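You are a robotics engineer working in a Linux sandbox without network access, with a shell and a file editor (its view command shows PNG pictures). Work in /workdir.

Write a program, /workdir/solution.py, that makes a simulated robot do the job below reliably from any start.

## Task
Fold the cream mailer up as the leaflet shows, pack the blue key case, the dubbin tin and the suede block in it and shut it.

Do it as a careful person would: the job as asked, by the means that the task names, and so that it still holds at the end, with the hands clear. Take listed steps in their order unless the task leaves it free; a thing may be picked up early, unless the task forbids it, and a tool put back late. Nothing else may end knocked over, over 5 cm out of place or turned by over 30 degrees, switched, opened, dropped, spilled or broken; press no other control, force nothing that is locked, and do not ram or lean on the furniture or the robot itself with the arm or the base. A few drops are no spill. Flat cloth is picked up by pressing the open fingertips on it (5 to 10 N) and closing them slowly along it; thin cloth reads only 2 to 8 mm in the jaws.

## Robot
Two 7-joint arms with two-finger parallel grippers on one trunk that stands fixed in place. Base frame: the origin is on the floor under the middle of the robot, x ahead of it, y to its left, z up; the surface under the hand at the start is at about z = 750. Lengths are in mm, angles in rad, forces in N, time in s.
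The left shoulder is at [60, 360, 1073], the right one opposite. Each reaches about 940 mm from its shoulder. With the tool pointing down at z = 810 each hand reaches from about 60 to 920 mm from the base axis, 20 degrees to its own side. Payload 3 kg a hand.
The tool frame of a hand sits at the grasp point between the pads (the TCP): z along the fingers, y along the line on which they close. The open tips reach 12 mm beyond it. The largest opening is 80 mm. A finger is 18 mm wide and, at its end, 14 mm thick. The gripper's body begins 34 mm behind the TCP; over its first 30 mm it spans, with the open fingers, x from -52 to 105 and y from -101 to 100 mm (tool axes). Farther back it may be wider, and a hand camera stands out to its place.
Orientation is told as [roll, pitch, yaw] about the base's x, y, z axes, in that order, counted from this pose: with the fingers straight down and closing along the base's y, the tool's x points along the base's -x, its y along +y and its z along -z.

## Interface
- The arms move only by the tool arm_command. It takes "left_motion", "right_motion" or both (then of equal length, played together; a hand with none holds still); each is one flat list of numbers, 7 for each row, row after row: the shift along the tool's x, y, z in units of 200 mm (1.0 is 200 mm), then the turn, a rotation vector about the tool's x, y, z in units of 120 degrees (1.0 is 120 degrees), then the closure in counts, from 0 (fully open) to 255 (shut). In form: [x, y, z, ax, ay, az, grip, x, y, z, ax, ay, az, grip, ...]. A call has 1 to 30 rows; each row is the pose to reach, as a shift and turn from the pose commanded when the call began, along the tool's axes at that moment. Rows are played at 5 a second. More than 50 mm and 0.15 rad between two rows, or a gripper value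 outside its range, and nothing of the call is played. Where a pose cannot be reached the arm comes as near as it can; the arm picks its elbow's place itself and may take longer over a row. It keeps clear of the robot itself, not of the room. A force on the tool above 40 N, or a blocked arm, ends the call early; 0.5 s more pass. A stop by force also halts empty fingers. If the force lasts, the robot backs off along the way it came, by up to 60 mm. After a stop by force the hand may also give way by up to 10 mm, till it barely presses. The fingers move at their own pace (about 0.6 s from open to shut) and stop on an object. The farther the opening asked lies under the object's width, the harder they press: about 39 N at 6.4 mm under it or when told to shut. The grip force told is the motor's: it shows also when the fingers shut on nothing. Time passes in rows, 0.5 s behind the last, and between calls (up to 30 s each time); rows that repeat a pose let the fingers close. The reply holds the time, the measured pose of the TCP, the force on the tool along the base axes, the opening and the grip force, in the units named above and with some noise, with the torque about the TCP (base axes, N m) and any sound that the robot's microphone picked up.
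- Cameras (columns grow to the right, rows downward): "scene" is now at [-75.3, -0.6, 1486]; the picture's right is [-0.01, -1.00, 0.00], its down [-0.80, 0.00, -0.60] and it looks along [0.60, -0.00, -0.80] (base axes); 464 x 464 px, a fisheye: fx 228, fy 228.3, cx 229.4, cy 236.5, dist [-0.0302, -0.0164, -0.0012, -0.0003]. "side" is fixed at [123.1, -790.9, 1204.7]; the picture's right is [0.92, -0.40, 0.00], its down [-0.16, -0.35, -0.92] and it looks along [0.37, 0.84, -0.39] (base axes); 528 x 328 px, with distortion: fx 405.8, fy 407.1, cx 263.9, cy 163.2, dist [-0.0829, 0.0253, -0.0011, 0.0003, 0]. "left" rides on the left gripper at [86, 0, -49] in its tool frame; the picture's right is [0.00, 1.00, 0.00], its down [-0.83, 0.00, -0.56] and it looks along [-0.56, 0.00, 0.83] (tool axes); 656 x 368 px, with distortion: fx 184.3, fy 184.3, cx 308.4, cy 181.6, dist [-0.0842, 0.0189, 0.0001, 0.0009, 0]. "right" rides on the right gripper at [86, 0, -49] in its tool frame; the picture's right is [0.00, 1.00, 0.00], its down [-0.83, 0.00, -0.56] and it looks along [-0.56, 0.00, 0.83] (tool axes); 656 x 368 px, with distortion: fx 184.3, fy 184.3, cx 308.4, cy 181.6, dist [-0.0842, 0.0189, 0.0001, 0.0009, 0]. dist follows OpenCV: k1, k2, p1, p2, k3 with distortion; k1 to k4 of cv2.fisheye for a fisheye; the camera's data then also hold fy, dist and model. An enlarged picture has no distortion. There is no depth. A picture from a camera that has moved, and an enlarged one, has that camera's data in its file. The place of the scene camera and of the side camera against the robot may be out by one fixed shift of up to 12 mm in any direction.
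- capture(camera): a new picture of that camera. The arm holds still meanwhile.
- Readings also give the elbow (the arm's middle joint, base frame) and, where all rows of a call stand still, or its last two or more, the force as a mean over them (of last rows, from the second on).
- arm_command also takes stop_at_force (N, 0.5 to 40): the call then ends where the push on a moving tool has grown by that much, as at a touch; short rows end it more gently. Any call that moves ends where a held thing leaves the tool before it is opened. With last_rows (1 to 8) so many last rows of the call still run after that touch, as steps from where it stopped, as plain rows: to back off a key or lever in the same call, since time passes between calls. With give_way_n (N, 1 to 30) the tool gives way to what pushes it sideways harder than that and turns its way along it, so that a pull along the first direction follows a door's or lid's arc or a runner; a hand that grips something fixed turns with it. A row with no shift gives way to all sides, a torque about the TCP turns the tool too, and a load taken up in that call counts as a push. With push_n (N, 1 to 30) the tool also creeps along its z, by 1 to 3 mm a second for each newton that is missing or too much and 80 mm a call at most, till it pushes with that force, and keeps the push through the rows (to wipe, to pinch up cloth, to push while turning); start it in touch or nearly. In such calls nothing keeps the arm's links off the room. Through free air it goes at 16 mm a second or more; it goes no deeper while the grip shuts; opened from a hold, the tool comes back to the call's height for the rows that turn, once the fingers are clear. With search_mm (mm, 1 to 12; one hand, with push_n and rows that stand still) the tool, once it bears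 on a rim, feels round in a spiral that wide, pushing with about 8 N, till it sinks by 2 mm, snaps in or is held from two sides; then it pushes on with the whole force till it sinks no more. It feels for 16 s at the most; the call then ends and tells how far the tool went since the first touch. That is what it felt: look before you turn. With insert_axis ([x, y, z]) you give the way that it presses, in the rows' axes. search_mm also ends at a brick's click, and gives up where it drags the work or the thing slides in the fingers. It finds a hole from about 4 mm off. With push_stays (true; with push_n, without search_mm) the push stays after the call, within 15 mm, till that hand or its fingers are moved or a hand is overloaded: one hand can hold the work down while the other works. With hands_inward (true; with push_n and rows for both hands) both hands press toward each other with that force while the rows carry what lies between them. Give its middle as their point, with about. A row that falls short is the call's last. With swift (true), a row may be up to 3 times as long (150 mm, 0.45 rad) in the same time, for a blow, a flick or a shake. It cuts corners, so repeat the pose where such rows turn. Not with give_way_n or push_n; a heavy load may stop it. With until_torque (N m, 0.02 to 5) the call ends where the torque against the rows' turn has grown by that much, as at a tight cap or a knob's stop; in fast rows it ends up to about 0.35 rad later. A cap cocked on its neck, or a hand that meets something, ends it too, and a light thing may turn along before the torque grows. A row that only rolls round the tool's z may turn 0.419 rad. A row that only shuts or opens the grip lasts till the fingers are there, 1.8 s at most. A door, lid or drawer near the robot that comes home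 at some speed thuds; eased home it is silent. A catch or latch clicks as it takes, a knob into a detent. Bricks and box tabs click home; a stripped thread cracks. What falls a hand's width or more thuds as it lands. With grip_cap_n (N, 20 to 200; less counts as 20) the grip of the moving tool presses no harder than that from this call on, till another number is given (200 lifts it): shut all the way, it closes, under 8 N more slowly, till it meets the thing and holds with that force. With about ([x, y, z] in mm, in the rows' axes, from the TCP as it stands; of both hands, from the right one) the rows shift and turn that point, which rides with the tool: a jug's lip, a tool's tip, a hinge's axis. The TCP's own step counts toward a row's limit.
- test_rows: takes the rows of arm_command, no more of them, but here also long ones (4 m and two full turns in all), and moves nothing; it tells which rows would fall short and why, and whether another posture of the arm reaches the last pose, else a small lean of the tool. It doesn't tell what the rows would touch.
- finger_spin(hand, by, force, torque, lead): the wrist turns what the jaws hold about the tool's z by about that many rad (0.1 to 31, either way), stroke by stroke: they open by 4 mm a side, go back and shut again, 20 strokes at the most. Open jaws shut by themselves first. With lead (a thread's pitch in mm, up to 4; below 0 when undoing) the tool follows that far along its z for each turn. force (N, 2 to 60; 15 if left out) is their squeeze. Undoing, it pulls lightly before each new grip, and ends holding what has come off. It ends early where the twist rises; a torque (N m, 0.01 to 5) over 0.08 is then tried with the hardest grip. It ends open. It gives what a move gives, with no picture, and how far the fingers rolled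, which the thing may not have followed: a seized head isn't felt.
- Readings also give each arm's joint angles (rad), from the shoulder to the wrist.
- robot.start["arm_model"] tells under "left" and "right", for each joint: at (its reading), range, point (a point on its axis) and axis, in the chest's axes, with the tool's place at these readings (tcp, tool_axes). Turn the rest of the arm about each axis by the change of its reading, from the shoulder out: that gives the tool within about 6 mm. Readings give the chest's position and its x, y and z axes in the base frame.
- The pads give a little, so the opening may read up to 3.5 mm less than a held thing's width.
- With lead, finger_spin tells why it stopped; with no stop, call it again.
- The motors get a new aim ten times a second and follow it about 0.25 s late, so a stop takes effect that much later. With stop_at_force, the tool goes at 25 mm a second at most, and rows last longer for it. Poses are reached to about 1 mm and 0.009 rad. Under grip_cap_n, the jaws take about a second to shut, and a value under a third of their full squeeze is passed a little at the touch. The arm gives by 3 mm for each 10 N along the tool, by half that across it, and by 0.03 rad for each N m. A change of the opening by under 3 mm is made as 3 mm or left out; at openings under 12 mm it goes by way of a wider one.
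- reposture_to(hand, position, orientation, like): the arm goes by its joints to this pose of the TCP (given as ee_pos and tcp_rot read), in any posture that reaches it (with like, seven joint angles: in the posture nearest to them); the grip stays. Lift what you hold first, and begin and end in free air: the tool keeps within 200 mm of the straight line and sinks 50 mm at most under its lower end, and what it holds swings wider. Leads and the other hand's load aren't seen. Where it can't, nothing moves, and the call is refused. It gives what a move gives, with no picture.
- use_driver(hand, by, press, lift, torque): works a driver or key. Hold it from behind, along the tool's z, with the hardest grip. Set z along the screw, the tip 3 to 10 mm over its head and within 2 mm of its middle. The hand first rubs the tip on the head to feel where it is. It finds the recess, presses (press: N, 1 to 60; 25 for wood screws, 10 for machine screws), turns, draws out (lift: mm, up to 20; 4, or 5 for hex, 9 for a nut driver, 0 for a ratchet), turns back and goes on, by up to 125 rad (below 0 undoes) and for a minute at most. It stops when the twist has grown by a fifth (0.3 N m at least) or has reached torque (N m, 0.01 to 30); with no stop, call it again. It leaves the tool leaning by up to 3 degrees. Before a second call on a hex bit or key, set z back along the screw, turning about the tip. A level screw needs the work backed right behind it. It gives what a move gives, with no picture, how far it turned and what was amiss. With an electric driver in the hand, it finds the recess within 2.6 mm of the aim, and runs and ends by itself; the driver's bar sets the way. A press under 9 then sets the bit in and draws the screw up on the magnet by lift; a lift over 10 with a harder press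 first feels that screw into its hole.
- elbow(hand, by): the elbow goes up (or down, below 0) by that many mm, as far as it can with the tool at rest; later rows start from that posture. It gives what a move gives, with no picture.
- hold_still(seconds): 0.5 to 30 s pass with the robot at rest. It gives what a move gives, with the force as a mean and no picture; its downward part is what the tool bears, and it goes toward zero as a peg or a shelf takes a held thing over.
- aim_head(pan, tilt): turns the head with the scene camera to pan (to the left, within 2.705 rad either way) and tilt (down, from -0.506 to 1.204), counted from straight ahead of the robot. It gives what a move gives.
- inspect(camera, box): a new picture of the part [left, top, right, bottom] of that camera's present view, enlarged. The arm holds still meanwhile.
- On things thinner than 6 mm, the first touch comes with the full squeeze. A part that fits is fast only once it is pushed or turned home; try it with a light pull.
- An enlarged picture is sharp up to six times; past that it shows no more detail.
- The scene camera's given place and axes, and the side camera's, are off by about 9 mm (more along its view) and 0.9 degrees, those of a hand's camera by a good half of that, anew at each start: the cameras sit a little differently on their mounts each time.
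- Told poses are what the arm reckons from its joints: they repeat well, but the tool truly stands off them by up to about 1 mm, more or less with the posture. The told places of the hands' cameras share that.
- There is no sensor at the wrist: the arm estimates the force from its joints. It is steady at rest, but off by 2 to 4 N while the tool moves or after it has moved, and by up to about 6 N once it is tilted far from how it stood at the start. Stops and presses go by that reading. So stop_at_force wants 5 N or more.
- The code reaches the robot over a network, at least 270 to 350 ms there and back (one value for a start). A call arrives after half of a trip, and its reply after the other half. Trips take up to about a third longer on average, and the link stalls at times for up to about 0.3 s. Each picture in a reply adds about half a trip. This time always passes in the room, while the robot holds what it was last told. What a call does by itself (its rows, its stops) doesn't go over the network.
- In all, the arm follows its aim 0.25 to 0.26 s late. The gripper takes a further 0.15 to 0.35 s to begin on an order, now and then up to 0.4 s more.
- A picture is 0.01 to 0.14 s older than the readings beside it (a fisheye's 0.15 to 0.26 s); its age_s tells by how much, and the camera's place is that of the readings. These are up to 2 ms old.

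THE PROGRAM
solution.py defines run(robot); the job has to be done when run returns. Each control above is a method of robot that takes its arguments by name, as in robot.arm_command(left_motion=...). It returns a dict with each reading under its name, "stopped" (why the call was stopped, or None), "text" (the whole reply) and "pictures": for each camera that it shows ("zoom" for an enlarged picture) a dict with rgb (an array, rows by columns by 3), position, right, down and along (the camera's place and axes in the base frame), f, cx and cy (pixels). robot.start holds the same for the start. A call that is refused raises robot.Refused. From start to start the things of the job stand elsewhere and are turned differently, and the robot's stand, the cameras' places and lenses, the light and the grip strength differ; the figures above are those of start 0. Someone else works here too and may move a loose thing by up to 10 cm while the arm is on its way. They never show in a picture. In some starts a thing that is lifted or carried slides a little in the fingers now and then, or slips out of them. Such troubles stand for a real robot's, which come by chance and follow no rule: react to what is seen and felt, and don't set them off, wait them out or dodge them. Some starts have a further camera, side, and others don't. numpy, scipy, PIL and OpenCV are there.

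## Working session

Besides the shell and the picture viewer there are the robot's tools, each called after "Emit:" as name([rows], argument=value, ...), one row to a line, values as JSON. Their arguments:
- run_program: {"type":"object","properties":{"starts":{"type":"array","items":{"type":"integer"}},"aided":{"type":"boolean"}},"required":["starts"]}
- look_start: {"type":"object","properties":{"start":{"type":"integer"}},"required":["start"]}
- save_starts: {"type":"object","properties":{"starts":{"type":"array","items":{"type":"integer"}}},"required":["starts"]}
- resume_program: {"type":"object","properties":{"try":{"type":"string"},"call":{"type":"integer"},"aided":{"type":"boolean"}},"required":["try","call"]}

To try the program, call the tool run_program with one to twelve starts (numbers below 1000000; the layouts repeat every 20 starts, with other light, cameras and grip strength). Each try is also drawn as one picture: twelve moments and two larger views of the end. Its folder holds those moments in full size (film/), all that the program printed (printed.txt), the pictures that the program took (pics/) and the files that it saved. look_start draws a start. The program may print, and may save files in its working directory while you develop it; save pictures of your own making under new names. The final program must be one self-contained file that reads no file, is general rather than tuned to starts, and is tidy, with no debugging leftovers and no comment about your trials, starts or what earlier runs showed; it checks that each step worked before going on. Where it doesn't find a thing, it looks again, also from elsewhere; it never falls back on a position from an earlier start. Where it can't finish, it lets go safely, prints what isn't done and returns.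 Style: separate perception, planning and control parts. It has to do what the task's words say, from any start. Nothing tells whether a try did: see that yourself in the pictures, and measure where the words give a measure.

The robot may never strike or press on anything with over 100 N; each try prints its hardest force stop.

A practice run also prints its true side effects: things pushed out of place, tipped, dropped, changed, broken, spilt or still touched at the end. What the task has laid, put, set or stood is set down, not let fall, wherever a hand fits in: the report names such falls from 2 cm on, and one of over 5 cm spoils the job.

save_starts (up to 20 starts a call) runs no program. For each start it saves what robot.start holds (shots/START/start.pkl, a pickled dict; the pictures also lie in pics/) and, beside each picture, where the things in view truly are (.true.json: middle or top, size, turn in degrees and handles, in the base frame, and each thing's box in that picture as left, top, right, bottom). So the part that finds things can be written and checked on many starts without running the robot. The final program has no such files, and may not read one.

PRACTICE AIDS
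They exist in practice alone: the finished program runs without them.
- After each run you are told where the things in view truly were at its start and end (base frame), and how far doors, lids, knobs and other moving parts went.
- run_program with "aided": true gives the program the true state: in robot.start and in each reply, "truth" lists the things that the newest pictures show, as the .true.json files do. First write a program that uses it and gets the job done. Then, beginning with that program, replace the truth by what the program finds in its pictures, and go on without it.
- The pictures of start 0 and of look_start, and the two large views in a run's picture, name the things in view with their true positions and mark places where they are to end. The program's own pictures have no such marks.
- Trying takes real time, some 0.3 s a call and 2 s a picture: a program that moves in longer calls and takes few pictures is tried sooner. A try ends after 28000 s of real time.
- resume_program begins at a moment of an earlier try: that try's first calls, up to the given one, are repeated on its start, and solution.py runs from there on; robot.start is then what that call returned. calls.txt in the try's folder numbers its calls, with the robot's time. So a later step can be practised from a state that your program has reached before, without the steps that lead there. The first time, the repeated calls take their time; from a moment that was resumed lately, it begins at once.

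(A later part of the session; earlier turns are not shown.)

```bash
cd /workdir; cat src/c_planning.py
```

```text
# =================================================================================================
# Planning: the use of the table
# =================================================================================================

CLEAR_OF_BOX = 260.0    # a hand works freely this far to the side of the mailer's middle
SHOULDER = np.array([60.0, 360, 1073])
WRIST = np.array([88.0, 0, -207])   # in the tool frame
CAMERA_SWEEP = {'right': 270.0, 'left': 90.0}   # middle of the azimuths that each wrist reaches


def standby(hand):
    """High beside the work, hiding none of it and with the camera on it."""
    return Aim(np.array([480.0, -300 * SIDE[hand], 1150]), tool(CAMERA_SWEEP[hand], -15), 80)


def over_blank(hand, blank, azimuth):
    x, y, _ = blank.to_world(BLANK_MIDDLE)
    return aim((x + 55 * cos(azimuth) - 15, y - 160 * SIDE[hand], TABLE_Z + 210), tool(azimuth), 80)


def route(hand, start, goal, leaflet=None):
    """The way between two aims that turns the wrist round the side it can go, off the leaflet."""
    first, last = (wrap(azimuth_of(target) - CAMERA_SWEEP[hand]) for target in (start, goal))
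    halfway = between(start, goal, np.linalg.norm(goal.tcp - start.tcp) / 2 + 1e-3, np.inf)[0]
    corners = [start, goal]
    if abs(first - last) > 150:
        corners.insert(1, halfway._replace(axes=tool(CAMERA_SWEEP[hand] + (first + last) / 2)))
    way = through(corners, 39, 7.9)
    if leaflet is not None:
        room = min(25, *(clearance(end, leaflet) - 1 for end in (start, goal)))
        for index in range(len(way) - 1):
            while clearance(way[index], leaflet) < room:
                way[index] = moved(way[index], -8 * X)
    return way + [goal]


def overreach(hand, target):
    """By how much the wrist is too near its shoulder, or too far from it, at and just above an aim."""
    wrist = target.tcp + target.axes @ WRIST - SHOULDER * (1, -SIDE[hand], 1)
    spans = np.linalg.norm([wrist, wrist - 100 * target.axes[:, 2]], axis=1)
    return max(0, 280 - spans.min(), spans.max() - 675)


def standby_postures(hand, arm, posture):
    """The postures in which an arm can wait at its standby, the one nearest to `posture` first."""
    postures = np.array([posture])
    tcp, axes, _ = arm.forward(postures)
    for step in route(hand, Aim(tcp[0], axes[0], 80), standby(hand)):
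        postures, _ = arm.toward(postures, step)
    return arm.swings(postures[0], standby(hand))


def easiest_posture(hand, arm, postures, aims):
    """Which posture at the standby keeps the joints off their ends through some aims and back.

    The first of the postures is the present one, which is kept unless another is clearly better.
    """
    way = (route(hand, standby(hand), aims[0]) + through(aims, 40, 10)
           + route(hand, aims[-1], standby(hand)))
    room, moving = np.full(len(postures), 24.0), postures
    for step in way:
        moving, miss = arm.toward(moving, step)
        room = np.minimum(room, arm.room(moving) - 5 * miss)
    merit = room - 3 * np.linalg.norm(postures - postures[1], axis=1)
    merit[0] += 4
    return merit.argmax()


def work_places(bench):
    """Where the blank lies to have its back raised, and where the rest is done."""
    middle = (bench.left + bench.right) / 2
    y = float(np.clip(0, middle - 60, middle + 60))
    near = max(min(bench.foot_at([y - 90, y + 90]).min() - 372, 430), bench.front + 58)
    far = min(bench.foot_at([y - 200, y + 200]).min() - 225, max(near + 40, 490))
    off_left_shoulder = np.clip(345 - near, 0, 50)
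    return Frame(min(near, far), y - off_left_shoulder, SQUARE), Frame(far, y, SQUARE)


def slide_path(start, goal, bench):
    """Poses that take the flat blank to its goal, off the leaflet and on the table."""
    outline = np.vstack([FLAT_OUTLINE, [(x, -160, 0) for x in (-70, 70)]])
    spin = wrap(goal.yaw - start.yaw)
    first, last = start.to_world(BLANK_MIDDLE), goal.to_world(BLANK_MIDDLE)
    path = []
    for share in np.linspace(0, 1, int(abs(spin) / 8 + np.linalg.norm(last - first) / 40) + 2):
        yaw = start.yaw + share * spin
        pose = Frame(*(first + share * (last - first) - turn(Z, yaw) @ BLANK_MIDDLE)[:2], yaw)
        if abs(spin) > 40:
            pose.x += max(0, bench.front - pose.to_world(FLAT_OUTLINE)[:, 0].min())
        x, y, _ = pose.to_world(outline).T
        by_leaflet = (y > bench.foot[0, 1] - 40) & (y < bench.foot[1, 1] + 40)
        pose.x -= np.max((x + 30 - bench.foot_at(y))[by_leaflet], initial=0)
        path.append(pose)
    return path + [goal]


def split_path(path):
    """Cut a path into legs that a wrist can turn through without a new grip."""
    if abs(wrap(path[-1].yaw - path[0].yaw)) <= 125:
        return [path]
    cut = next(i for i, pose in enumerate(path) if abs(wrap(path[-1].yaw - pose.yaw)) < 100)
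    return [path[:cut + 1], path[cut:]]


def finely(path):
    """Poses along a path at which no part of the blank moves fast, easing in and out."""
    poses = np.array([(pose.x, pose.y, pose.yaw) for pose in path])
    poses[:, 2] = np.unwrap(poses[:, 2], period=360)
    steps = np.diff(poses, axis=0)
    along = np.r_[0, np.cumsum(np.hypot(*steps[:, :2].T) + 4.4 * np.abs(steps[:, 2]) + 1e-6)]
    count = int(along[-1] / 24) + 1
    stops = np.r_[0, 0.3, 1:count, count - 0.3, count] / count * along[-1]
    return [Frame(*(np.interp(stop, along, column) for column in poses.T)) for stop in stops]


def front_grip(mailer, goal_yaw):
    """The hand for the front wall of a turned blank, and whether it is used turned round."""
    spin = wrap(goal_yaw - mailer.yaw)
    hand = 'left' if mailer.to_world((0, -60, 0))[1] > 40 else 'right'
    azimuth = mailer.yaw + (180 if hand == 'left' else 0)
    return hand, abs(wrap(azimuth + spin / 2 - CAMERA_SWEEP[hand])) > 90


def thing_points(name, thing):
    length, width = THING_SIZE[name]
    share = 0.7 if length == width else 1.0
    return thing.to_world([(x * length * share, y * width * share, z)
                           for x in np.linspace(-0.5, 0.5, 9) for y in np.linspace(-0.5, 0.5, 5)
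                           for z in (8, THING_HEIGHT)])


def card_points(mailer):
    return np.array([a + (b - a) * share for outline in mailer.outlines()
                     for a, b in zip(outline, np.roll(outline, 1, axis=0))
                     for share in np.linspace(0, 1, 12)])


# A way to take a thing: the aim with open jaws, the thing's size between them, and how easy it is.
Grasp = namedtuple('Grasp', 'open span merit')


def choose_grasp(hand, name, thing, obstacles, to_pack):
    """The grasp with the most room. To be packed, a thing is held upright and across its width."""
    length, width = THING_SIZE[name]
    options = []
    for heading in range(0, 360, 30 if length == width else 90):
        azimuth, span = thing.yaw + heading, length if heading % 180 else width
        if abs(wrap(azimuth - CAMERA_SWEEP[hand])) > 125 or span > (width if to_pack else 65):
            continue
        for lean in (0,) if to_pack else (0, -20, 20, -35, 35):
            target = aim(thing.to_world((0, 0, 4.5 + 9 * abs(sin(lean)))), tool(azimuth, lean),
                         min(80, span + 24))
            room = min(clearance(drawn_back(target, by), obstacles) for by in (0, 30, 65, 100))
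            merit = (min(room, 15) - overreach(hand, target) / 3 - abs(lean) / 10
                     - abs(wrap(azimuth - 180)) / 60 - (span - width) / 8)
            options.append(Grasp(target, span, merit))
    return max(options, key=lambda grasp: grasp.merit)


def parking_room(name, xy, swept, work, bench, others):
    """How far places on the table are from everything that a waiting thing must keep off."""
    radius = np.hypot(*THING_SIZE[name]) / 2 - 4
    x, y = xy.T
    room = [KDTree(swept[:, :2]).query(xy)[0] - radius - 15,
            np.abs(y - work.y) - CLEAR_OF_BOX,
            np.abs(x - work.x + 5) - radius - 62,
            x - bench.front - radius - 10,
            np.minimum(y - bench.right, bench.left - y) - THING_SIZE[name][1] / 2 - 15]
    room += [np.hypot(x - other.x, y - other.y) - radius - 55 for other in others]
    return np.min(room, axis=0)


def parking_aim(hand, name, grasp, swept, work, bench, others):
    """Where to put a held thing down: the nearest place out of the way that is easy to fetch from."""
    xy = np.array([(x, y) for x in np.arange(bench.front, work.x + 300, 10)
                   for y in np.arange(bench.right, bench.left, 10)])
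    room = parking_room(name, xy, swept, work, bench, others)
    leaflet, tip, lean = bench.leaflet_points(), tip_of(grasp.open), lean_of(grasp.open)
    azimuths = [180, CAMERA_SWEEP[hand]]
    fetched = azimuths if grasp.span == THING_SIZE[name][1] else azimuths[::-1]
    cost = np.hypot(*(xy - tip[:2]).T) + 10 * np.maximum(0, 12 - room)
    for x, y in xy[np.argsort(cost)]:
        for azimuth, later in zip(azimuths, fetched):
            goal = aim((x, y, tip[2] + 0.5), tool(azimuth, lean), 0)
            fetch = aim((x, y, tip[2]), tool(later), 80)
            if not overreach(hand, goal) + overreach(hand, fetch) and min(
                    clearance(target, leaflet) for target in (goal, drawn_back(goal, 100), fetch)) > 30:
                return goal


# =================================================================================================
# Planning: strokes
#
# A stroke is a list of aims in the mailer's frame, written for the right hand. The left hand
# plays its mirror image.
# =================================================================================================

def press_flat():
    """Hold the blank down by the flat side wall."""
    axes = tool(16, -10)
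    return [aim((208, 0, z), axes, 70, camera_side=8) for z in (70, 9, 9, 6, 4.5, 3, 1.5, -1, -3)]


def lift_off(held):
    return [moved(held, 10 * Z), moved(held, 120 * Z)]


# For a flap to be pried: its direction, crease, length and the place along it for the fingers.
PRIED = {'front': (-1, -56.5, 60.3, -35), 'tuck': (1, 227, 54, -20)}


def look_at_flap(flap):
    out, crease, length, x = PRIED[flap]
    return aim((x + 50, crease + out * 10, 150), tool(0), 80)


def straddle_flap(flap, angle):
    """One fingertip against the flap's edge, the other pressing the card behind its crease."""
    out, crease, length, x = PRIED[flap]
    reach = length * cos(angle)
    width = min(80, reach + 18)
    raised = max(0, length * sin(angle) - 9)
    slant = np.degrees(np.arcsin(raised / (width + 11)))

    def at(gap, z, tilt):
        return aim((x, crease + out * (reach + gap), z + raised), tool(0, 0, out * (tilt + slant)),
                   width, across=-out * width / 2)

    stroke = [at(6, z, -3.5) for z in (60, 7, 7, 4.5, 3, 1.8, 0.6)]
    stroke += [at(gap, 0.6, -3.5) for gap in (4, 2, 0, -1.5)]
    stroke += [at(-1.5, z, tilt) for z, tilt in ((0.3, -2.5), (0, -1.5), (-2, -0.7), (-4, 0), (-6, 0))]
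    return stroke, slant


def lever_flap(flap, held, slant, most):
    """Rock the hand on its pressing finger, so that the other pad takes the edge up."""
    out = PRIED[flap][0]
    pivot = held.tcp + held.axes @ (0, out * (held.width / 2 + 11), 9)
    stroke = []
    for tilt in (2, 5, 8, 12, 16, 20, 24, 28, 32, 36):
        if slant < tilt <= most:
            squeeze = 4 if tilt < 10 else 7 if tilt < 22 else 10 if tilt < 30 else 13
            rocked = swung(held, pivot, X, out * (tilt - slant))
            stroke.append(jaws(moved(rocked, -2 * min(tilt / 20, 1) * Z), held.width - squeeze))
    return stroke


def leave_flap(flap, held):
    out, crease, length, x = PRIED[flap]
    return [jaws(moved(held, z * Z), held.width + 3) for z in (2, 8, 14)] + [
        aim((x, crease + out * (length - 30), 45), tool(0), 78), look_at_flap(flap)]


def front_spot(x, up, angle):
    return spot('front', x, -56.5 - up, angle)


def hook_front(angle):
    """Get a pad under the lifted front wall and close the jaws until it stands between them."""
    x, edge = PRIED['front'][3], front_spot(0, 60.3, angle)[1]

    def under(y, z, width):
        return aim((x, y, z), tool(0), width, across=width / 2)

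    def holding(fold, up=46, width=None):
        natural = (PAD + BOARD * cos(fold)) * cos(fold) / sin(fold) + BOARD * sin(fold)
        target = aim(front_spot(x, up, fold), tool(0), natural, across=natural / 2, up=PAD)
        return target if width is None else jaws(target, width)

    return ([under(edge - 6, z, 62) for z in (60, 10, 10, 4.5)] + [under(edge + 8, 4.5, 48)] * 4
            + [holding(fold) for fold in (35, 35, 45, 45, 45, 58, 58, 75, 75, 75)]
            + [holding(90, width=0)] * 4 + [holding(90, up, 0) for up in (39, 33, 33)])


def bend_front(held):
    """Bend the pinched front wall inward and let it go where it will stay."""
    pivot = np.array([0, -56.5, BOARD / 2])
    stroke = [swung(held, pivot, X, 90 - fold) for fold in (100, 110, 120, 122, 122, 90, 80, 64)]
    return stroke + [jaws(stroke[-1], 40)] * 2 + [jaws(moved(stroke[-1], 60 * Z), 40)]


def pinch_front(angle, x, lean, up):
    """Take the standing front wall between the jaws."""
    def at(fold, along, width):
        middle = (front_spot(x, along, fold) + 1.5 * np.array([0, sin(fold), cos(fold)]))
        return aim(middle, tool(0, lean), width)

    first = at(angle, up + 12, 54)
    above = [drawn_back(first, by) for by in (85, 15)]
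    return above + [first, at((angle + 90) / 2, up, 54)] + [at(90, up, 0)] * 5


def unpinch(held, width):
    return [jaws(held, width)] * 3 + [jaws(drawn_back(held, 100), width)]


def crease_front(angle):
    """Push the front wall far inward: the way in, the last steps and the way out."""
    def at(fold, above=0):
        return aim(front_spot(-35, 52, fold) + above * Z, tool(0, 0, np.clip(97 - fold, 0, 33)),
                   30, across=15)

    folds = [angle - 8] + list(np.linspace(angle, 130, 9))
    return ([at(angle - 8, 40)], [at(fold) for fold in folds],
            [at(fold) for fold in (138, 144, 150, 155)],
            [at(130), at(110), at(97)] + [aim((-35, -62, z), tool(0), 30) for z in (60, 110)])


def raise_back(tuck):
    """Hook the tuck flap and swing the lid up, then push the back wall far inward."""
    def point(x, along, back, lid, flap):
        y = 56.5 + along
        name = 'back' if y < 117.3 else 'lid' if y < 227 else 'tuck'
        return spot(name, x, y, *(back, lid, flap)[:('back', 'lid', 'tuck').index(name) + 1])

    def rear(place, width, tilt=0, up=0.0):
        return aim(place, tool(0, 0, tilt), width, across=-width / 2, up=up)

    def shut(x, along, back, lid, tilt):
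        return aim(point(x, along, back, lid, 0), tool(0, 0, tilt), 0, across=12)

    edge = point(0, 224.8, 0, 0, tuck)[1]
    hook = [rear((-40, edge + 7, z), 58, -2) for z in (60, 6, 6, 3, 1.2)]
    hook += [rear((-40, edge - 3, 1.2), 58, -2)] * 3 + [rear((-40, edge - 9, 3), 58)]
    swing = [rear(point(-40, 209, back, min(10, back + 4), tuck + 6), 44 if back > 4 else 58, 0, 17.5)
             for back in (0, 3, 6, 10, 15, 22, 30, 38, 45, 52, 60, 68, 75)]
    swing += [rear(point(-40, along, back, 10, tuck + 5), 44, tilt)
              for back, tilt, along in ((85, -5, 196), (95, -15, 196), (105, -28, 198),
                                        (112, -37, 200), (118, -42, 200))]
    swing += [rear(point(-40, 200, 118, 10, tuck + 5), width, -42) for width in (33, 22, 11, 0, 0, 0)]
    push = [shut(-40, 165, 118, 8, -42), shut(-30, 125, 120, 6, -42), shut(0, 85, 124, 3, -38),
            shut(20, 54, 130, 0, -28)]
    steps = [shut(20, 53, back, 0, -20) for back in (138, 144, 150, 155)]
    away = [shut(20, 53, 135, 0, -25), shut(20, 55, 115, 0, -40), shut(20, 60, 95, 0, -52),
            aim((20, 142, 102), tool(0, 0, -40), 0), aim((210, 150, 200), tool(0), 0)]
    return hook + swing, push, steps, away


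# Fold of a back ear, and with it the hand's azimuth, lean and tilt and the height of the touch.
BACK_EAR_TURN = np.array([(-5, 18, -28, 2, 29), (25, 0, -29, 0, 29), (55, -17, -30, -2, 29),
                          (85, -35, -26, -6, 32), (100, -48, -20, -8, 35), (115, -60, -15, -7, 36),
                          (130, -70, -12, -5, 36), (145, -82, -11, -3, 36), (160, -90, -12, -6, 35)])


def fold_back_ear(back):
    """Sweep the ear round with one finger of the open hand: the way in, the sweep, the way out."""
    def at(fold, offset=(0, 0, 0), wall=78):
        azimuth, lean, tilt, up = (np.interp(fold, BACK_EAR_TURN[:, 0], column)
                                   for column in BACK_EAR_TURN.T[1:])
        return aim(spot('right back ear', 130, 56.5 + up, wall, fold) + offset,
                   tool(azimuth, lean, tilt), 76, across=-38, up=3, camera_side=-8)

    return ([at(-5, offset, min(back, 78)) for offset in ((55, 8, 90), (35, 8, 4), (0, 7, 0))],
            [at(fold) for fold in (-5, 10, 25, 40, 55, 70, 85, 100, 115, 130, 140, 148, 155, 155, 155)],
            [at(140), at(125), at(110), at(100, (0, -5, 10)), at(100, (0, -10, 50)),
             aim((150, -50, 130), tool(-60), 76)])


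def fold_front_ear():
    """Sweep the ear round with the shut fingers: the way in, the sweep, the way out."""
    def at(fold, offset=(0, 0, 0)):
        axes = tool(-90, np.interp(fold, (0, 45, 100), (-22, -18, 0)),
                    np.interp(fold, (0, 45, 100, 140), (0, -25, -26, -14)))
        touch = spot('right front ear', 130, -56.5 - np.interp(fold, (0, 90), (24, 28)), 76, fold)
        return aim(touch + offset, axes, 0, across=14 * np.clip(4 * sin(fold), -1, 1), up=4,
                   camera_side=-9 * np.clip(4 * cos(fold), -1, 1))

    return ([at(0, (0, -25, 80)), at(0, (0, -14, 0))],
            [at(fold) for fold in (0, 15, 30, 45, 60, 75, 90, 105, 120, 135, 150, 160, 160, 160)],
            [at(140), at(120), at(100), at(85), at(80, (6, 0, 50)),
             aim((200, -40, 140), tool(-80), 0)])


def tip_blank(held, angles):
    """With the front wall in the jaws, lift the far side of the blank."""
    return [swung(held, np.array([93.0, 0, 0]), Y, angle) for angle in angles]


def at_wall(point, tilt, width, across=0.0, up=0.0):
    return aim(np.add(point, (0, -10, 0)), tool(-90, 0, -tilt), width, across, up)


def wall_spot(along, *folds):
    return spot('right inner', 161 + along, 0, *folds)


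def ramp(point):
    """The shut fingers, slanted so that a side wall rides up on them."""
    return at_wall(point, 42, 0, 16, 12)


def beside_wall():
    return aim((250, -20, 160), tool(-90), 0)


def raise_wall():
    """From under the side wall, stand it up."""
    return ([ramp(wall_spot(57.5, *folds)) for folds in ((35, 4, 3), (45, 5, 4), (53, 6, 5))]
            + [at_wall(wall_spot(45, *folds), tilt, 0, 14)
               for folds, tilt in (((65, 6, 5), 42), ((78, 6, 5), 38), ((90, 8, 6), 32))])


def lower_wall():
    return (raise_wall()[-2:2:-1] + [at_wall(wall_spot(45, fold, 0, 0), 42, 0, 14)
                                     for fold in (55, 42, 35)]
            + [ramp((235, 0, 66)), beside_wall()])


def raise_wall_again(outer):
    start = np.clip(outer - 8, 25, 70)
    first = at_wall(wall_spot(45, start, 0, 0), 42, 0, 14)
    return [moved(first, 40 * X), first] + [
        at_wall(wall_spot(45, *folds), tilt, 0, 14)
        for folds, tilt in (((45, 0, 0), 42), ((60, 0, 0), 42), ((75, 3, 2), 38), ((90, 8, 6), 32))
        if folds[0] > start]


def roll_wall():
    """Bend the top of the side wall over, then close the jaws to bring the inner wall down."""
    def inside(top, inner, along, tilt):
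        point = wall_spot(along, 90, top, inner)
        width = (95.2 - point[0] - PAD * min(0, sin(tilt))) / cos(tilt)
        return at_wall(point, tilt, width, width / 2)

    over = [at_wall(wall_spot(45, 90, top, inner), tilt, width, 14 + width / 2)
            for top, inner, tilt, width in ((15, 8, 28, 16), (22, 10, 25, 32), (30, 10, 22, 48),
                                            (45, 10, 20, 52), (60, 10, 17, 52), (72, 10, 14, 52))]
    down = [inside(*step) for step in ((88, 12, 37, 8), (94, 22, 39, 2), (96, 34, 40, -4),
                                       (96, 46, 40, -8), (96, 56, 40, -8), (96, 62, 40, -8))
            for _ in range(2)]
    sweep = [jaws(at_wall((94.7, 0, 45.5), tilt, width, -width / 2, PAD), told)
             for width, tilt, told in ((23, -8, 18), (21, -6, 15), (19, -4, 12), (17, -2, 12),
                                       (15, 0, 7), (13, 1, 7), (11, 1, 3), *[(9.4, 0, 3)] * 3)]
    return over, down, sweep


def astride_wall(z, width):
    """Over the rolled wall, whose top meets the palm when the tips are about 18 mm up."""
    return at_wall((89.8, 0, z), 0, width)


def to_level():
    """Turn the hand from pointing down to pointing at the mailer's side."""
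    return [aim((200, -40, 200), tool(-90), 80), aim((190, 0, 150), tool(180, 86), 80)]


def square_walls():
    """Press on the ears' upper corners and draw them together, which stands both walls upright."""
    def at(x, z, width):
        return aim((x, 0, z), tool(180, 87), width, camera_side=-9)

    return ([at(140, 85, 80), at(100, 72, 80), at(88, 67, 80)],
            [at(88, z, width) for z, width in ((64, 80), (62, 80), (61, 72), (60, 64), (59, 56),
                                               (58, 48), (57, 40), (56.5, 40), (56.5, 40))])


def leave_walls():
    return [aim((x, 0, z), tool(180, 87), width, camera_side=-9)
            for x, z, width in ((88, 66, 40), (100, 74, 60), (150, 90, 80))] + to_level()[::-1]


# Where each thing goes along the mailer, and the tilt of the hand that keeps its palm off the walls.
BERTHS = {'blue key case': (-43, -12), 'dubbin tin': (42, 12), 'suede block': (0, 0)}


def gateway(side):
    """A point on the way between the box and a thing that passes in front of the lid's wings."""
    return aim((side * CLEAR_OF_BOX, -30, 95), tool(-90), 0)


def into_box(x, tilt):
    """The way down to where a thing is let go; the palm then just clears the walls."""
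    def at(share, y, z, lean):
        return aim((share * x, y, z), tool(-90, lean, tilt), 0)

    return [at(0.6, -30, 85, -8), at(0.6, 0, 80, -8), at(0.6, 0, 62, -8), at(0.85, 0, 45, -4),
            at(1, 0, 26, 0), at(1, 0, 23.5, 0)]


LID_UP = 88.7           # fold of the back wall in the finished tray


def lid_direction(angle):
    return np.array([0, cos(angle), sin(angle)])


def lid_point(x, along, lid=0.0):
    return (np.array([x, 56.5, BOARD / 2]) + 60.8 * lid_direction(LID_UP)
            + along * lid_direction(LID_UP + lid))


def fold_flap(crease, outward, axes, first, last, radius, slant=0.0):
    """Fold a flap of the upright lid with the leading finger, ending with the jaws astride it."""
    inward = lid_direction(LID_UP + 90)
    leading = np.sign(axes[:, 1] @ inward)

    def face(fold, along):
        return (crease + along * (cos(fold) * outward + sin(fold) * inward)
                + BOARD / 2 * (sin(fold) * outward - cos(fold) * inward))

    def at(fold, width, offset=0.0):
        back = FINGER if fold < 90 + slant else 0
        return aim(face(fold, radius + back * cos(slant)) + offset, axes, width,
                   across=leading * (width / 2 + back))

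    def squeezing(fold):
        span = ((face(fold, radius) - crease) @ inward + BOARD / 2) / cos(slant)
        return at(fold, max(0, span + np.interp(fold, (120, 150), (6, 0))))

    folds = [fold for fold in (100, 112, 124, 135, 146, 157, 168, 175) if fold <= last]
    first = min(first, 65)
    behind = 16 * (sin(first) * outward - cos(first) * inward)
    return ([at(first, 0, behind + 60 * outward), at(first, 0, behind)],
            [at(*step) for step in zip(np.linspace(first, 88, 7), (0, 10, 20, 30, 38, 38, 38))]
            + [squeezing(fold) for fold in folds + folds[-1:] * 3])


def beside_wing():
    return [aim((220, -30, 170), tool(-90), 0), aim((220, 40, 150), tool(180, 80), 0)]


def fold_wing(angle):
    return fold_flap(lid_point(82, 62), X, tool(180, 80), angle, 175, 27)


def leave_wing(held):
    return [jaws(moved(held, offset), width)
            for offset, width in (((0, -8, 0), 25), ((0, -15, 0), 42), ((20, -15, 0), 42),
                                  ((130, -15, 0), 42))] + [jaws(beside_wing()[0], 42)]


def over_tuck():
    return [aim((200, 20, 270), tool(-90), 0), aim((100, 60, 280), tool(0), 0)]


def fold_tuck(angle):
    return fold_flap(lid_point(30, 109.7), lid_direction(LID_UP), turn(X, -25) @ tool(0),
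                     angle, 135, 25, 25)


def lid_and_tuck(lid, tuck, tilt, wider=0.0):
    """One fingertip on the lid and the other on the tuck flap, holding their angle."""
    crease, heading = lid_point(30, 109.7, lid), LID_UP + lid
    axes = turn(X, tilt) @ tool(0)
    touch = (crease + 25 * lid_direction(heading + tuck)
             + BOARD / 2 * lid_direction(heading + tuck - 90))
    inward = lid_direction(heading + 90)
    width = ((touch - crease) @ inward + BOARD / 2) / (axes[:, 1] @ inward)
    return aim(touch - width * axes[:, 1], axes, width + wider, across=-(width + wider) / 2)


def lower_lid():
    """Bring the tuck flap in behind the front wall, then let it go and press the lid home."""
    return ([lid_and_tuck(lid, 112, lid - 25) for lid in (5, 10, 15, 20, 25, 30, 38, 46, 54, 60, 66, 72)],
            [lid_and_tuck(lid, 112, tilt, wider)
             for lid, tilt, wider in ((72, 47, 10), (73, 44, 22), (76, 38, 26), (80, 32, 26),
                                      (85, 28, 26), (89, 25, 26), (92, 25, 26), (93, 25, 26))])
```

```bash
cd /workdir; cat src/d_control.py
```

```text
# =================================================================================================
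# Control
# =================================================================================================

class Failed(Exception):
    """A step did not work and could not be put right."""


class Blocked(Exception):
    """A motion ended early."""


class OutOfReach(Blocked):
    """The arm could not follow a motion."""


class Arms:
    """Turns aims into rows for the robot and keeps its latest readings."""

    def __init__(self, robot):
        self.robot, self.reading = robot, robot.start
        self.told = {hand: self.at(hand) for hand in HANDS}
        self.leaflet = None
        self.models = {hand: Arm(robot.start['arm_model'][hand], robot.start['chest position'])
                       for hand in HANDS}
        self.postures = {hand: standby_postures(hand, self.models[hand], self.posture(hand))
                         for hand in HANDS}

    def posture(self, hand):
        return self.reading[f'{hand}_joint angles']

    def at(self, hand):
        rotation = Rotation.from_euler('xyz', self.reading[f'{hand}_tcp_rot']).as_matrix()
        return Aim(np.array(self.reading[f'{hand}_ee_pos']), rotation @ tool(180),
                   self.reading[f'{hand}_grip_width'])

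    def settle(self, hand):
        self.told[hand] = jaws(self.at(hand), self.told[hand].width)

    def rows(self, hand, steps):
        tcp, axes, _ = self.told[hand]
        return [float(number) for step in steps for number in (
            *((step.tcp - tcp) @ axes / 200),
            *(Rotation.from_matrix(axes.T @ step.axes).as_rotvec(degrees=True) / 120),
            np.clip(255 * (1 - step.width / 80), 0, 255))]

    def play(self, strokes, speed=200, carrying=False, **options):
        """Play a stroke on one hand or on both; card that slips from the jaws does not end it."""
        while any(strokes.values()):
            steps = {hand: through([self.told[hand], *aims], speed / 5, 8)
                     for hand, aims in strokes.items()}
            count = max(map(len, steps.values()))
            steps = {hand: own + own[-1:] * (count - len(own)) for hand, own in steps.items()}
            self.reading = self.robot.arm_command(
                **{f'{hand}_motion': self.rows(hand, own[:30]) for hand, own in steps.items()},
                **options)
            stopped, short = self.reading['stopped'], 'out of reach' in self.reading['text']
            for hand, own in steps.items():
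                self.told[hand] = own[:30][-1]
                if stopped or short:
                    self.settle(hand)
            done = 30
            if stopped and 'held thing' in stopped and not carrying:
                done = int(re.search(r'row (\d+)', stopped)[1])
            elif stopped or short:
                raise Blocked(stopped) if stopped else OutOfReach('a pose was out of reach')
            strokes = {hand: own[done:] for hand, own in steps.items()}

    def travel(self, goals):
        """Move through free air."""
        self.play({hand: route(hand, self.told[hand], goal, self.leaflet)
                   for hand, goal in goals.items()})
        for hand in goals:
            self.settle(hand)

    def reposture(self, hand, posture):
        """Go to the standby joint by joint."""
        tcp, axes, _ = standby(hand)
        self.reading = self.robot.reposture_to(
            hand=hand, position=tcp.tolist(), like=posture.tolist(),
            orientation=Rotation.from_matrix(axes @ tool(180)).as_euler('xyz').tolist())
        self.settle(hand)

    def stand_by(self, *hands):
        away = [hand for hand in hands
                if len(between(self.told[hand], standby(hand), 5, 2)) > 1]
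        try:
            self.travel({hand: standby(hand) for hand in away})
        except OutOfReach:
            for hand in away:
                self.reposture(hand, self.postures[hand][0])

    def prepare(self, hand, aims):
        """At the standby, take a posture that will do for all of some aims."""
        self.stand_by(hand)
        postures = np.vstack([self.posture(hand), self.postures[hand]])
        choice = easiest_posture(hand, self.models[hand], postures, aims)
        if choice:
            self.reposture(hand, postures[choice])

    def set_out(self, hand, aims):
        self.prepare(hand, aims)
        self.travel({hand: aims[0]})


class Hand:
    """One hand, playing strokes on the mailer."""

    def __init__(self, name, job):
        self.name, self.job, self.arms = name, job, job.arms
        self.flipped = False

    def own(self, target):
        target = flipped(target) if self.flipped else target
        return mirrored(target) if self.name == 'left' else target

    def in_world(self, stroke):
        return {self.name: [placed(self.job.mailer, self.own(target)) for target in stroke]}

    def play(self, stroke, speed=200, **options):
        self.arms.play(self.in_world(stroke), speed, **options)

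    def travel(self, target):
        self.arms.travel({self.name: placed(self.job.mailer, self.own(target))})

    def prepare(self, *strokes):
        self.arms.prepare(self.name, self.in_world(sum(strokes, []))[self.name])

    def set_out(self, *strokes):
        """Go to where the first stroke begins, in a posture that will do for all of them."""
        self.prepare(*strokes)
        self.travel(strokes[0][0])

    def press(self, steps, force, speed=200):
        """Go on step by step until the hand pushes down with this force."""
        for step in steps:
            if self.push > force:
                break
            self.play([step, step], speed)

    def back_off(self):
        """Let go and draw back, whatever the hand was doing."""
        here = self.arms.at(self.name)
        opened = jaws(here, min(80, here.width + 25))
        drawn = drawn_back(moved(opened, 6 * Z), 70)
        for stroke in ([moved(opened, 6 * Z)] * 3, [drawn, moved(drawn, 70 * Z)]):
            with suppress(Blocked):
                self.arms.play({self.name: stroke}, 120, grip_cap_n=200)
        self.arms.settle(self.name)

    @property
    def held(self):
        return self.own(unplaced(self.job.mailer, self.arms.told[self.name]))

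    @property
    def width(self):
        return self.arms.at(self.name).width

    @property
    def height(self):
        return tip_of(self.arms.at(self.name))[2] - TABLE_Z

    @property
    def push(self):
        return self.arms.reading[f'{self.name}_contact_force'][2]


class Eyes:
    """Takes the pictures and keeps the corrections of the cameras' mounts."""

    def __init__(self, robot, arms):
        self.robot, self.arms = robot, arms
        self.mounts = {camera: np.zeros(6) for camera in ('scene', *HANDS)}
        self.wholes = {hand: (View(hand, robot.start['pictures'][hand]), arms.at(hand))
                       for hand in HANDS}

    def view(self, camera, picture):
        return View(camera, picture, self.mounts[camera], [self.arms.at(hand) for hand in HANDS])

    def overview(self):
        self.robot.aim_head(pan=0.0, tilt=0.93)
        view = self.view('scene', self.robot.capture(camera='scene')['pictures']['scene'])
        self.wholes['scene'] = view, None
        return view

    def closeup(self, camera, points):
        """An enlarged picture of the part of a camera's view that holds some points."""
        whole, then = self.wholes[camera]
        if camera == 'scene':
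            self.robot.aim_head(pan=0.0, tilt=0.93)
        else:
            now = self.arms.at(camera)
            points = (points - now.tcp) @ now.axes @ then.axes.T + then.tcp
        pixels, size = whole.project(points), np.array([whole.width, whole.height])
        low = np.clip(pixels.min(0) - 8, 0, size - 60)
        high = np.clip(pixels.max(0) + 8, low + 60, size)
        reply = self.robot.inspect(camera=camera, box=[int(edge) for edge in (*low, *high)])
        return self.view(camera, reply['pictures']['zoom'])


class Job:
    """The steps of the task, each checked before the next begins."""

    def __init__(self, robot):
        self.arms = Arms(robot)
        self.eyes = Eyes(robot, self.arms)
        self.left, self.right = Hand('left', self), Hand('right', self)
        self.mailer = self.bench = self.near = self.far = None
        self.things = {}

    def steps(self):
        return [('look the table over', self.survey),
                ('clear the work place', self.clear_place),
                ('stand the front wall up', self.stand_front),
                ('stand the back wall up', self.stand_back),
                ('turn the ears in', self.turn_ears),
                ('roll the right wall over', self.roll_first_wall),
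                ('roll the left wall over', self.roll_second_wall),
                ('pack the things', self.pack),
                ('turn the wings in', self.turn_wings),
                ('shut the lid', self.shut)]

    def let_go(self):
        for hand in (self.left, self.right):
            hand.back_off()

    # ----- looking -------------------------------------------------------------------------------

    def look(self, expected=None, cameras=('scene', *HANDS)):
        """Bring the mailer up to date; `expected` holds guesses for the folds just worked on."""
        guess = self.mailer.folded(expected or {})
        views = [self.eyes.closeup(camera, np.vstack(guess.outlines())) for camera in cameras]
        self.mailer = self.fit(guess, views, list(expected or {}))

    def fold(self, name):
        return self.mailer.folds[name]

    def until(self, done, action, hands, tries, trouble):
        """Repeat an action until it has worked, drawing the hands back whenever it is blocked."""
        for _ in range(tries):
            if done():
                return
            try:
                action()
            except Blocked:
                for hand in hands:
                    hand.back_off()
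                self.look(self.mailer.folds)
        if not done():
            raise Failed(trouble)

    def stand_by(self, *hands):
        self.arms.stand_by(*(hand.name for hand in hands))

    def survey(self):
        self.arms.stand_by(*HANDS)
        overview = self.eyes.overview()
        self.mailer, match = find_flat_blank(overview)
        if match < 0.4:
            raise Failed('the blank does not show')
        views = [self.eyes.closeup('scene', self.mailer.to_world(1.1 * FLAT_OUTLINE))]
        for azimuth in (180, 0):
            self.arms.travel({hand: over_blank(hand, self.mailer, azimuth) for hand in HANDS})
            views += [self.eyes.closeup(hand, self.mailer.to_world(1.1 * FLAT_OUTLINE))
                      for hand in HANDS]
        self.calibrate(views)
        self.arms.stand_by(*HANDS)
        overview.mount = self.eyes.mounts['scene']
        self.bench = find_bench(overview, self.mailer)
        self.arms.leaflet = self.bench.leaflet_points()
        self.near, self.far = work_places(self.bench)
        for name in THING_SIZE:
            self.things[name] = self.locate(name)

    # ----- moving the things ---------------------------------------------------------------------

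    def hand_for(self, place):
        return self.left if place.y > self.far.y else self.right

    def obstacles(self, name):
        others = [thing_points(other, thing) for other, thing in self.things.items() if other != name]
        return np.vstack([card_points(self.mailer), self.arms.leaflet, *others])

    def grasp_for(self, name, to_pack):
        thing = self.things[name]
        return choose_grasp(self.hand_for(thing).name, name, thing, self.obstacles(name), to_pack)

    def pick_up(self, name, hand, to_pack):
        """Look at a thing from just above it and take it between the jaws."""
        for _ in range(4):
            before = self.things[name]
            self.arms.travel({hand.name: drawn_back(self.grasp_for(name, to_pack).open, 100)})
            self.things[name] = self.locate(name, hand.name)
            if self.hand_for(self.things[name]) is not hand:
                raise Blocked(f'the {name} lies on the other side')
            if np.linalg.norm(self.things[name].origin - before.origin) < 20:
                break
        grasp = self.grasp_for(name, to_pack)
        self.arms.travel({hand.name: drawn_back(grasp.open, 60)})
        self.arms.play({hand.name: [drawn_back(grasp.open, 22)] * 2})
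        self.arms.play({hand.name: [grasp.open] + [jaws(grasp.open, 0)] * 4}, 50, grip_cap_n=200)
        if abs(hand.width - grasp.span + 1.5) > 5:
            raise Blocked(f'the jaws missed the {name}')
        return grasp

    def park(self, name, swept):
        def place_for(grasp):
            others = [thing for other, thing in self.things.items() if other != name]
            return parking_aim(hand.name, name, grasp, swept, self.far, self.bench, others)

        hand = self.hand_for(self.things[name])
        self.work_alone(hand)
        grasp = self.grasp_for(name, to_pack=False)
        self.arms.prepare(hand.name, route(hand.name, grasp.open, place_for(grasp)))
        grasp = self.pick_up(name, hand, to_pack=False)
        held, goal = jaws(grasp.open, 0), place_for(grasp)
        across = route(hand.name, moved(held, 32 * Z), moved(goal, 32 * Z), self.arms.leaflet)
        self.arms.play({hand.name: [moved(held, 8 * Z), moved(held, 32 * Z), *across,
                                    moved(goal, 8 * Z), goal]}, carrying=True)
        self.things[name] = Frame(*tip_of(goal)[:2], 0.0)
        opened = jaws(goal, grasp.open.width)
        self.arms.play({hand.name: [opened] * 3 + [drawn_back(opened, 100)]})
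        self.arms.settle(hand.name)
        self.things[name] = self.locate(name, hand.name)

    def clear_place(self):
        """Move the things that lie where the blank or the hands will go, or are hard to take."""
        poses = slide_path(self.mailer, self.near, self.bench) + [self.mailer, self.far]
        swept = np.vstack([card_points(Mailer(pose.x, pose.y, pose.yaw))[::3] for pose in poses])

        def out_of_the_way(name):
            xy = self.things[name].origin[None, :2]
            return (parking_room(name, xy, swept, self.far, self.bench, [])[0] > 0
                    and self.grasp_for(name, to_pack=True).merit > 5)

        for name in THING_SIZE:
            self.until(lambda: out_of_the_way(name), lambda: self.park(name, swept),
                       [self.hand_for(self.things[name])], 4, f'the {name} is in the way')

    # ----- the front and back walls --------------------------------------------------------------

    def work_alone(self, hand):
        self.arms.stand_by(OTHER[hand.name])

    def front_hand(self, goal_yaw):
        name, turned = front_grip(self.mailer, goal_yaw)
        hand = getattr(self, name)
        self.work_alone(hand)
        hand.flipped = turned
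        return hand

    def pry(self, hand, flap):
        """Lift the edge of a flap that lies flat, far enough to get a finger under it."""
        def lever():
            angle = self.fold(flap)
            stroke, slant = straddle_flap(flap, angle)
            hand.play(stroke, grip_cap_n=200)
            if hand.push < 21:
                hand.play([moved(hand.held, (hand.push - 23) / 2.3 * Z)] * 2)
            hand.play([jaws(moved(hand.held, -0.05 * row * Z), stroke[-1].width - 5)
                       for row in range(1, 5)], grip_cap_n=20)
            hand.play(lever_flap(flap, jaws(hand.held, hand.width), slant, 24 if angle < 3 else 32))
            hand.play(leave_flap(flap, jaws(hand.held, hand.width)), grip_cap_n=200)
            self.arms.settle(hand.name)
            self.look({flap: angle + 10}, ('scene', hand.name))

        self.until(lambda: self.fold(flap) >= 20, lever, [hand], 6, f'the {flap} flap stays flat')

    def pinch(self, hand, stroke):
        hand.play(stroke, grip_cap_n=200)
        if not 0.8 < hand.width < 6:
            raise Blocked('the jaws missed the front wall')

    def slide(self, goal):
        """Draw the blank to a place by its standing front wall."""
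        def there():
            return (np.hypot(self.mailer.x - goal.x, self.mailer.y - goal.y) < 12
                    and abs(wrap(self.mailer.yaw - goal.yaw)) < 5)

        def draw():
            leg = split_path(slide_path(self.mailer, goal, self.bench))[0]
            hand = self.front_hand(leg[-1].yaw)
            grip = hand.own(pinch_front(90, 35, 0, 30)[-1])
            self.arms.set_out(hand.name, [placed(self.mailer, hand.own(look_at_flap('front'))),
                                          *(placed(pose, grip) for pose in leg)])
            self.look(cameras=('scene', hand.name))
            self.pinch(hand, pinch_front(self.fold('front'), 35, 0, 30))
            grip = hand.own(hand.held)
            self.arms.play({hand.name: [placed(pose, moved(grip, 1.5 * Z))
                                        for pose in finely([self.mailer, *leg[1:]])]
                            + [placed(leg[-1], grip)]})
            self.mailer = Mailer(leg[-1].x, leg[-1].y, leg[-1].yaw, self.mailer.folds)
            hand.play(unpinch(hand.held, 64))
            self.arms.settle(hand.name)
            self.look({'front': self.fold('front') + 2}, ('scene', hand.name))

        self.until(there, draw, [self.left, self.right], 4, 'the blank did not slide into place')
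        self.left.flipped = self.right.flipped = False

    def hold_flat(self, hand):
        hand.set_out(press_flat())
        hand.play(press_flat())

    def leave_flat(self, hand):
        hand.play(lift_off(hand.held))
        self.stand_by(hand)

    def stand_front(self):
        hand = self.front_hand(self.mailer.yaw)

        def hook():
            hand.set_out([look_at_flap('front')], straddle_flap('front', 20)[0], hook_front(20),
                         bend_front(hook_front(20)[-1]))
            self.look(cameras=('scene', hand.name))
            self.pry(hand, 'front')
            hand.play(hook_front(self.fold('front')), grip_cap_n=20)
            hand.play(bend_front(hand.held))
            hand.travel(look_at_flap('front'))
            self.look({'front': 60}, ('scene', hand.name))

        self.until(lambda: self.fold('front') > 45, hook, [hand], 3, 'the front wall does not stand')
        self.slide(self.near)
        self.stand_by(self.left, self.right)
        self.look()

        def crease():
            way_in, push, steps, away = crease_front(self.fold('front'))
            self.right.set_out(way_in, push, steps, away)
            self.right.play(push, 80)
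            self.right.press(steps, 12, 15)
            self.right.play(away, 100)
            self.stand_by(self.right)
            self.look({'front': 75}, ('scene', 'right'))

        self.hold_flat(self.left)
        self.until(lambda: self.fold('front') > 68, crease, [self.right], 2,
                   'the front wall springs back')

    def stand_back(self):
        def swing():
            self.right.set_out([look_at_flap('tuck')], *raise_back(20))
            self.look(cameras=('scene', 'right'))
            self.pry(self.right, 'tuck')
            hook, push, steps, away = raise_back(self.fold('tuck'))
            self.right.play(hook)
            self.right.play(push, 120)
            self.right.press(steps, 24, 12)
            self.right.play(away, 120)
            self.stand_by(self.right)
            self.look({'back': 75, 'lid': 0, 'tuck': 21}, ('scene', 'right'))

        self.until(lambda: self.fold('back') > 55, swing, [self.right], 3,
                   'the back wall does not stand')
        self.leave_flat(self.left)
        self.slide(self.far)

    def turn_ears(self):
        self.stand_by(self.left, self.right)
        self.look()
        for worker, holder in ((self.right, self.left), (self.left, self.right)):
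            self.hold_flat(holder)
            for wall in ('back', 'front'):
                ear = f'{worker.name} {wall} ear'

                def sweep():
                    way_in, turning, away = (fold_back_ear(self.fold('back')) if wall == 'back'
                                             else fold_front_ear())
                    worker.set_out(way_in, turning, away)
                    worker.play(way_in[1:])
                    worker.play(turning, 100)
                    worker.play(away)
                    self.stand_by(worker)
                    self.look({ear: 80, wall: 72}, ('scene', worker.name))

                self.until(lambda: self.fold(ear) > 65, sweep, [worker], 3, f'the {ear} springs back')
            self.leave_flat(holder)

    # ----- the side walls ------------------------------------------------------------------------

    def hold_front(self, hand):
        stroke = pinch_front(self.fold('front'), 60, -30, 36)
        hand.set_out(stroke, tip_blank(stroke[-1], [12]))
        self.pinch(hand, stroke[1:])

    def leave_front(self, hand):
        hand.play(unpinch(hand.held, 56))
        self.stand_by(hand)

    def raise_flat_wall(self, worker, holder):
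        """Tip the blank so that the worker gets under the side wall, and stand that up."""
        self.hold_front(holder)
        level = holder.held
        worker.set_out([ramp((235, 0, 110)), ramp((212, 0, 64))], raise_wall(), *roll_wall())
        self.arms.play({**holder.in_world(tip_blank(level, (4, 8, 12))),
                        **worker.in_world([ramp((235, 0, 66))])})
        worker.play([ramp((212, 0, 64))])
        self.arms.play({**holder.in_world(tip_blank(level, (9, 6, 3, 0))),
                        **worker.in_world([ramp((x, 0, 64)) for x in (210, 208, 205, 201)])})
        worker.play(raise_wall(), 120)

    def roll_and_lock(self, hand):
        over, down, sweep = roll_wall()
        hand.play(over, 120)
        hand.play(down + sweep, grip_cap_n=200)
        for _ in range(3):
            hand.play([astride_wall(z, 15) for z in (26, 26, 26, 23, 21, 20)] + [astride_wall(20, 3)] * 5)
            if hand.width < 10.5:
                hand.play([astride_wall(z, 3) for z in (18, 16, 14, 12, 10, 10)])
                hand.press([astride_wall(z, 3) for z in (8, 6)], 28)
                if hand.height < 19.3:
                    break
        if hand.height > 18.2:
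            hand.play([astride_wall(19, 3)] + [astride_wall(19, 15)] * 3)
            self.arms.settle(hand.name)
            hand.play([astride_wall(z, 15) for z in (17, 15, 13, 11, 9, 9)])
            hand.press([astride_wall(z, 15) for z in (7, 5.5)], 28)
        hand.play([astride_wall(20, hand.held.width)] + [astride_wall(20, 50)] * 3
                  + [astride_wall(30, 50), at_wall((100, -10, 110), 0, 50)])
        self.stand_by(hand)

    def wall_locked(self, side):
        return (abs(self.fold(f'{side} outer') - 90) < 8
                and abs(self.fold(f'{side} top') + self.fold(f'{side} inner') - 180) < 10)

    def roll_first_wall(self):
        def roll():
            if self.fold('right outer') < 25:
                self.raise_flat_wall(self.right, self.left)
                self.right.play(lower_wall(), 150)
                self.leave_front(self.left)
                self.stand_by(self.right)
                self.look({'right outer': 45, 'right top': 3, 'right inner': 3, 'front': 72})
            way_in, squeeze = square_walls()
            self.left.set_out(to_level(), way_in, squeeze, leave_walls())
            self.left.play(to_level() + way_in)
            idle = self.left.push
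            self.left.play(squeeze)
            self.left.press([moved(squeeze[-1], -depth * Z) for depth in (1, 2, 3)], idle + 9)
            self.right.set_out([beside_wall()], raise_wall_again(45), *roll_wall())
            self.right.play(raise_wall_again(self.fold('right outer')), 120)
            self.roll_and_lock(self.right)
            self.left.play(leave_walls())
            self.stand_by(self.left)
            self.look({'right outer': 90, 'right top': 90, 'right inner': 90, 'front': 88, 'back': 88,
                       'right front ear': 90, 'right back ear': 90})

        self.look()
        self.until(lambda: self.wall_locked('right'), roll, [self.right, self.left], 2,
                   'the right wall does not lock')

    def roll_second_wall(self):
        def roll():
            if self.fold('left outer') < 25:
                self.raise_flat_wall(self.left, self.right)
            else:
                self.hold_front(self.right)
                self.left.set_out([beside_wall()], raise_wall_again(45), *roll_wall())
                self.left.play(raise_wall_again(self.fold('left outer')), 120)
            self.roll_and_lock(self.left)
            self.leave_front(self.right)
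            self.look({'left outer': 90, 'left top': 90, 'left inner': 90, 'front': 89, 'back': 89,
                       'left front ear': 90, 'left back ear': 90})

        self.until(lambda: self.wall_locked('left'), roll, [self.left, self.right], 2,
                   'the left wall does not lock')

    # ----- packing and shutting ------------------------------------------------------------------

    def in_box(self, name):
        x, y, _ = self.mailer.to_local(self.things[name].origin)
        return abs(x) < 80 and abs(y) < 50

    def put_in(self, name):
        hand = self.hand_for(self.things[name])
        gate = placed(self.mailer, gateway(SIDE[hand.name]))
        way = [placed(self.mailer, target) for target in into_box(*BERTHS[name])]
        grasp = self.grasp_for(name, to_pack=True).open
        self.arms.set_out(hand.name, [jaws(moved(gate, 40 * Z), 80), *route(hand.name, gate, grasp),
                                      *route(hand.name, grasp, gate), *way])
        grasp = jaws(self.pick_up(name, hand, to_pack=True).open, 0)
        lifted = moved(grasp, 40 * Z)
        across = route(hand.name, lifted, gate, self.arms.leaflet)
        self.arms.play({hand.name: [moved(grasp, 8 * Z), lifted, *across, *way, way[-1]]},
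                       carrying=True)
        out = [jaws(target, hand.width + 6) for target in way[-1:] * 3 + way[-3::-1]]
        self.arms.play({hand.name: out + [jaws(moved(gate, 40 * Z), 80)]}, 150)
        self.things[name] = Frame(*tip_of(way[-1])[:2], self.mailer.yaw + 90)
        self.stand_by(hand)
        self.look()
        self.things[name] = self.locate(name)

    def pack(self):
        for name in BERTHS:
            self.until(lambda: self.in_box(name), lambda: self.put_in(name), [self.left, self.right],
                       6, f'the {name} is not in the box')

    def clamp_wing(self, hand):
        """Fold a wing flat against the lid and keep both between the jaws."""
        way_in, folding = fold_wing(max(0, self.fold(f'{hand.name} wing') - 3))
        hand.set_out(beside_wing(), way_in, folding, leave_wing(folding[-1]))
        hand.play(beside_wing() + way_in)
        hand.play(folding, 80)

    def turn_wings(self):
        def turn_wing():
            self.hold_front(holder)
            self.clamp_wing(worker)
            worker.play([worker.held] * 25)
            worker.play(leave_wing(worker.held), 120)
            self.stand_by(worker)
            self.leave_front(holder)
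            self.look({wing: 95})

        for worker, holder in ((self.left, self.right),):
            wing = f'{worker.name} wing'
            self.until(lambda: self.fold(wing) > 88, turn_wing, [worker, holder], 3,
                       f'the {wing} springs back')

    def shut(self):
        left, right = self.left, self.right
        self.hold_front(left)
        self.clamp_wing(right)
        self.leave_front(left)
        self.look({'right wing': 172}, ('scene', 'left'))
        way_in, folding = fold_tuck(self.fold('tuck'))
        lowering, pressing = lower_lid()
        left.set_out(over_tuck(), way_in, folding, lowering, pressing)
        left.play(over_tuck() + way_in)
        left.play(folding, 80)
        left.play([lid_and_tuck(0, tuck, -25) for tuck in (135, 125, 112, 112, 112)])
        right.play(leave_wing(right.held), 120)
        self.stand_by(right)
        left.play(lowering, 80)
        left.play(pressing, 60)
        left.play(lift_off(left.held))
        self.stand_by(left)
        self.look({'lid': 90, 'tuck': 90, 'left wing': 90, 'right wing': 90})
        if self.fold('lid') < 85:
            raise Failed('the lid stands open')


def run(robot):
    job = Job(robot)
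    steps = job.steps()
    for number, (_, step) in enumerate(steps):
        try:
            step()
        except (Failed, Blocked, robot.Refused) as trouble:
            job.let_go()
            print(f'Stopped: {trouble}. Not done: {", ".join(name for name, _ in steps[number:])}.')
            return
    print('The mailer is folded, packed and shut.')
```

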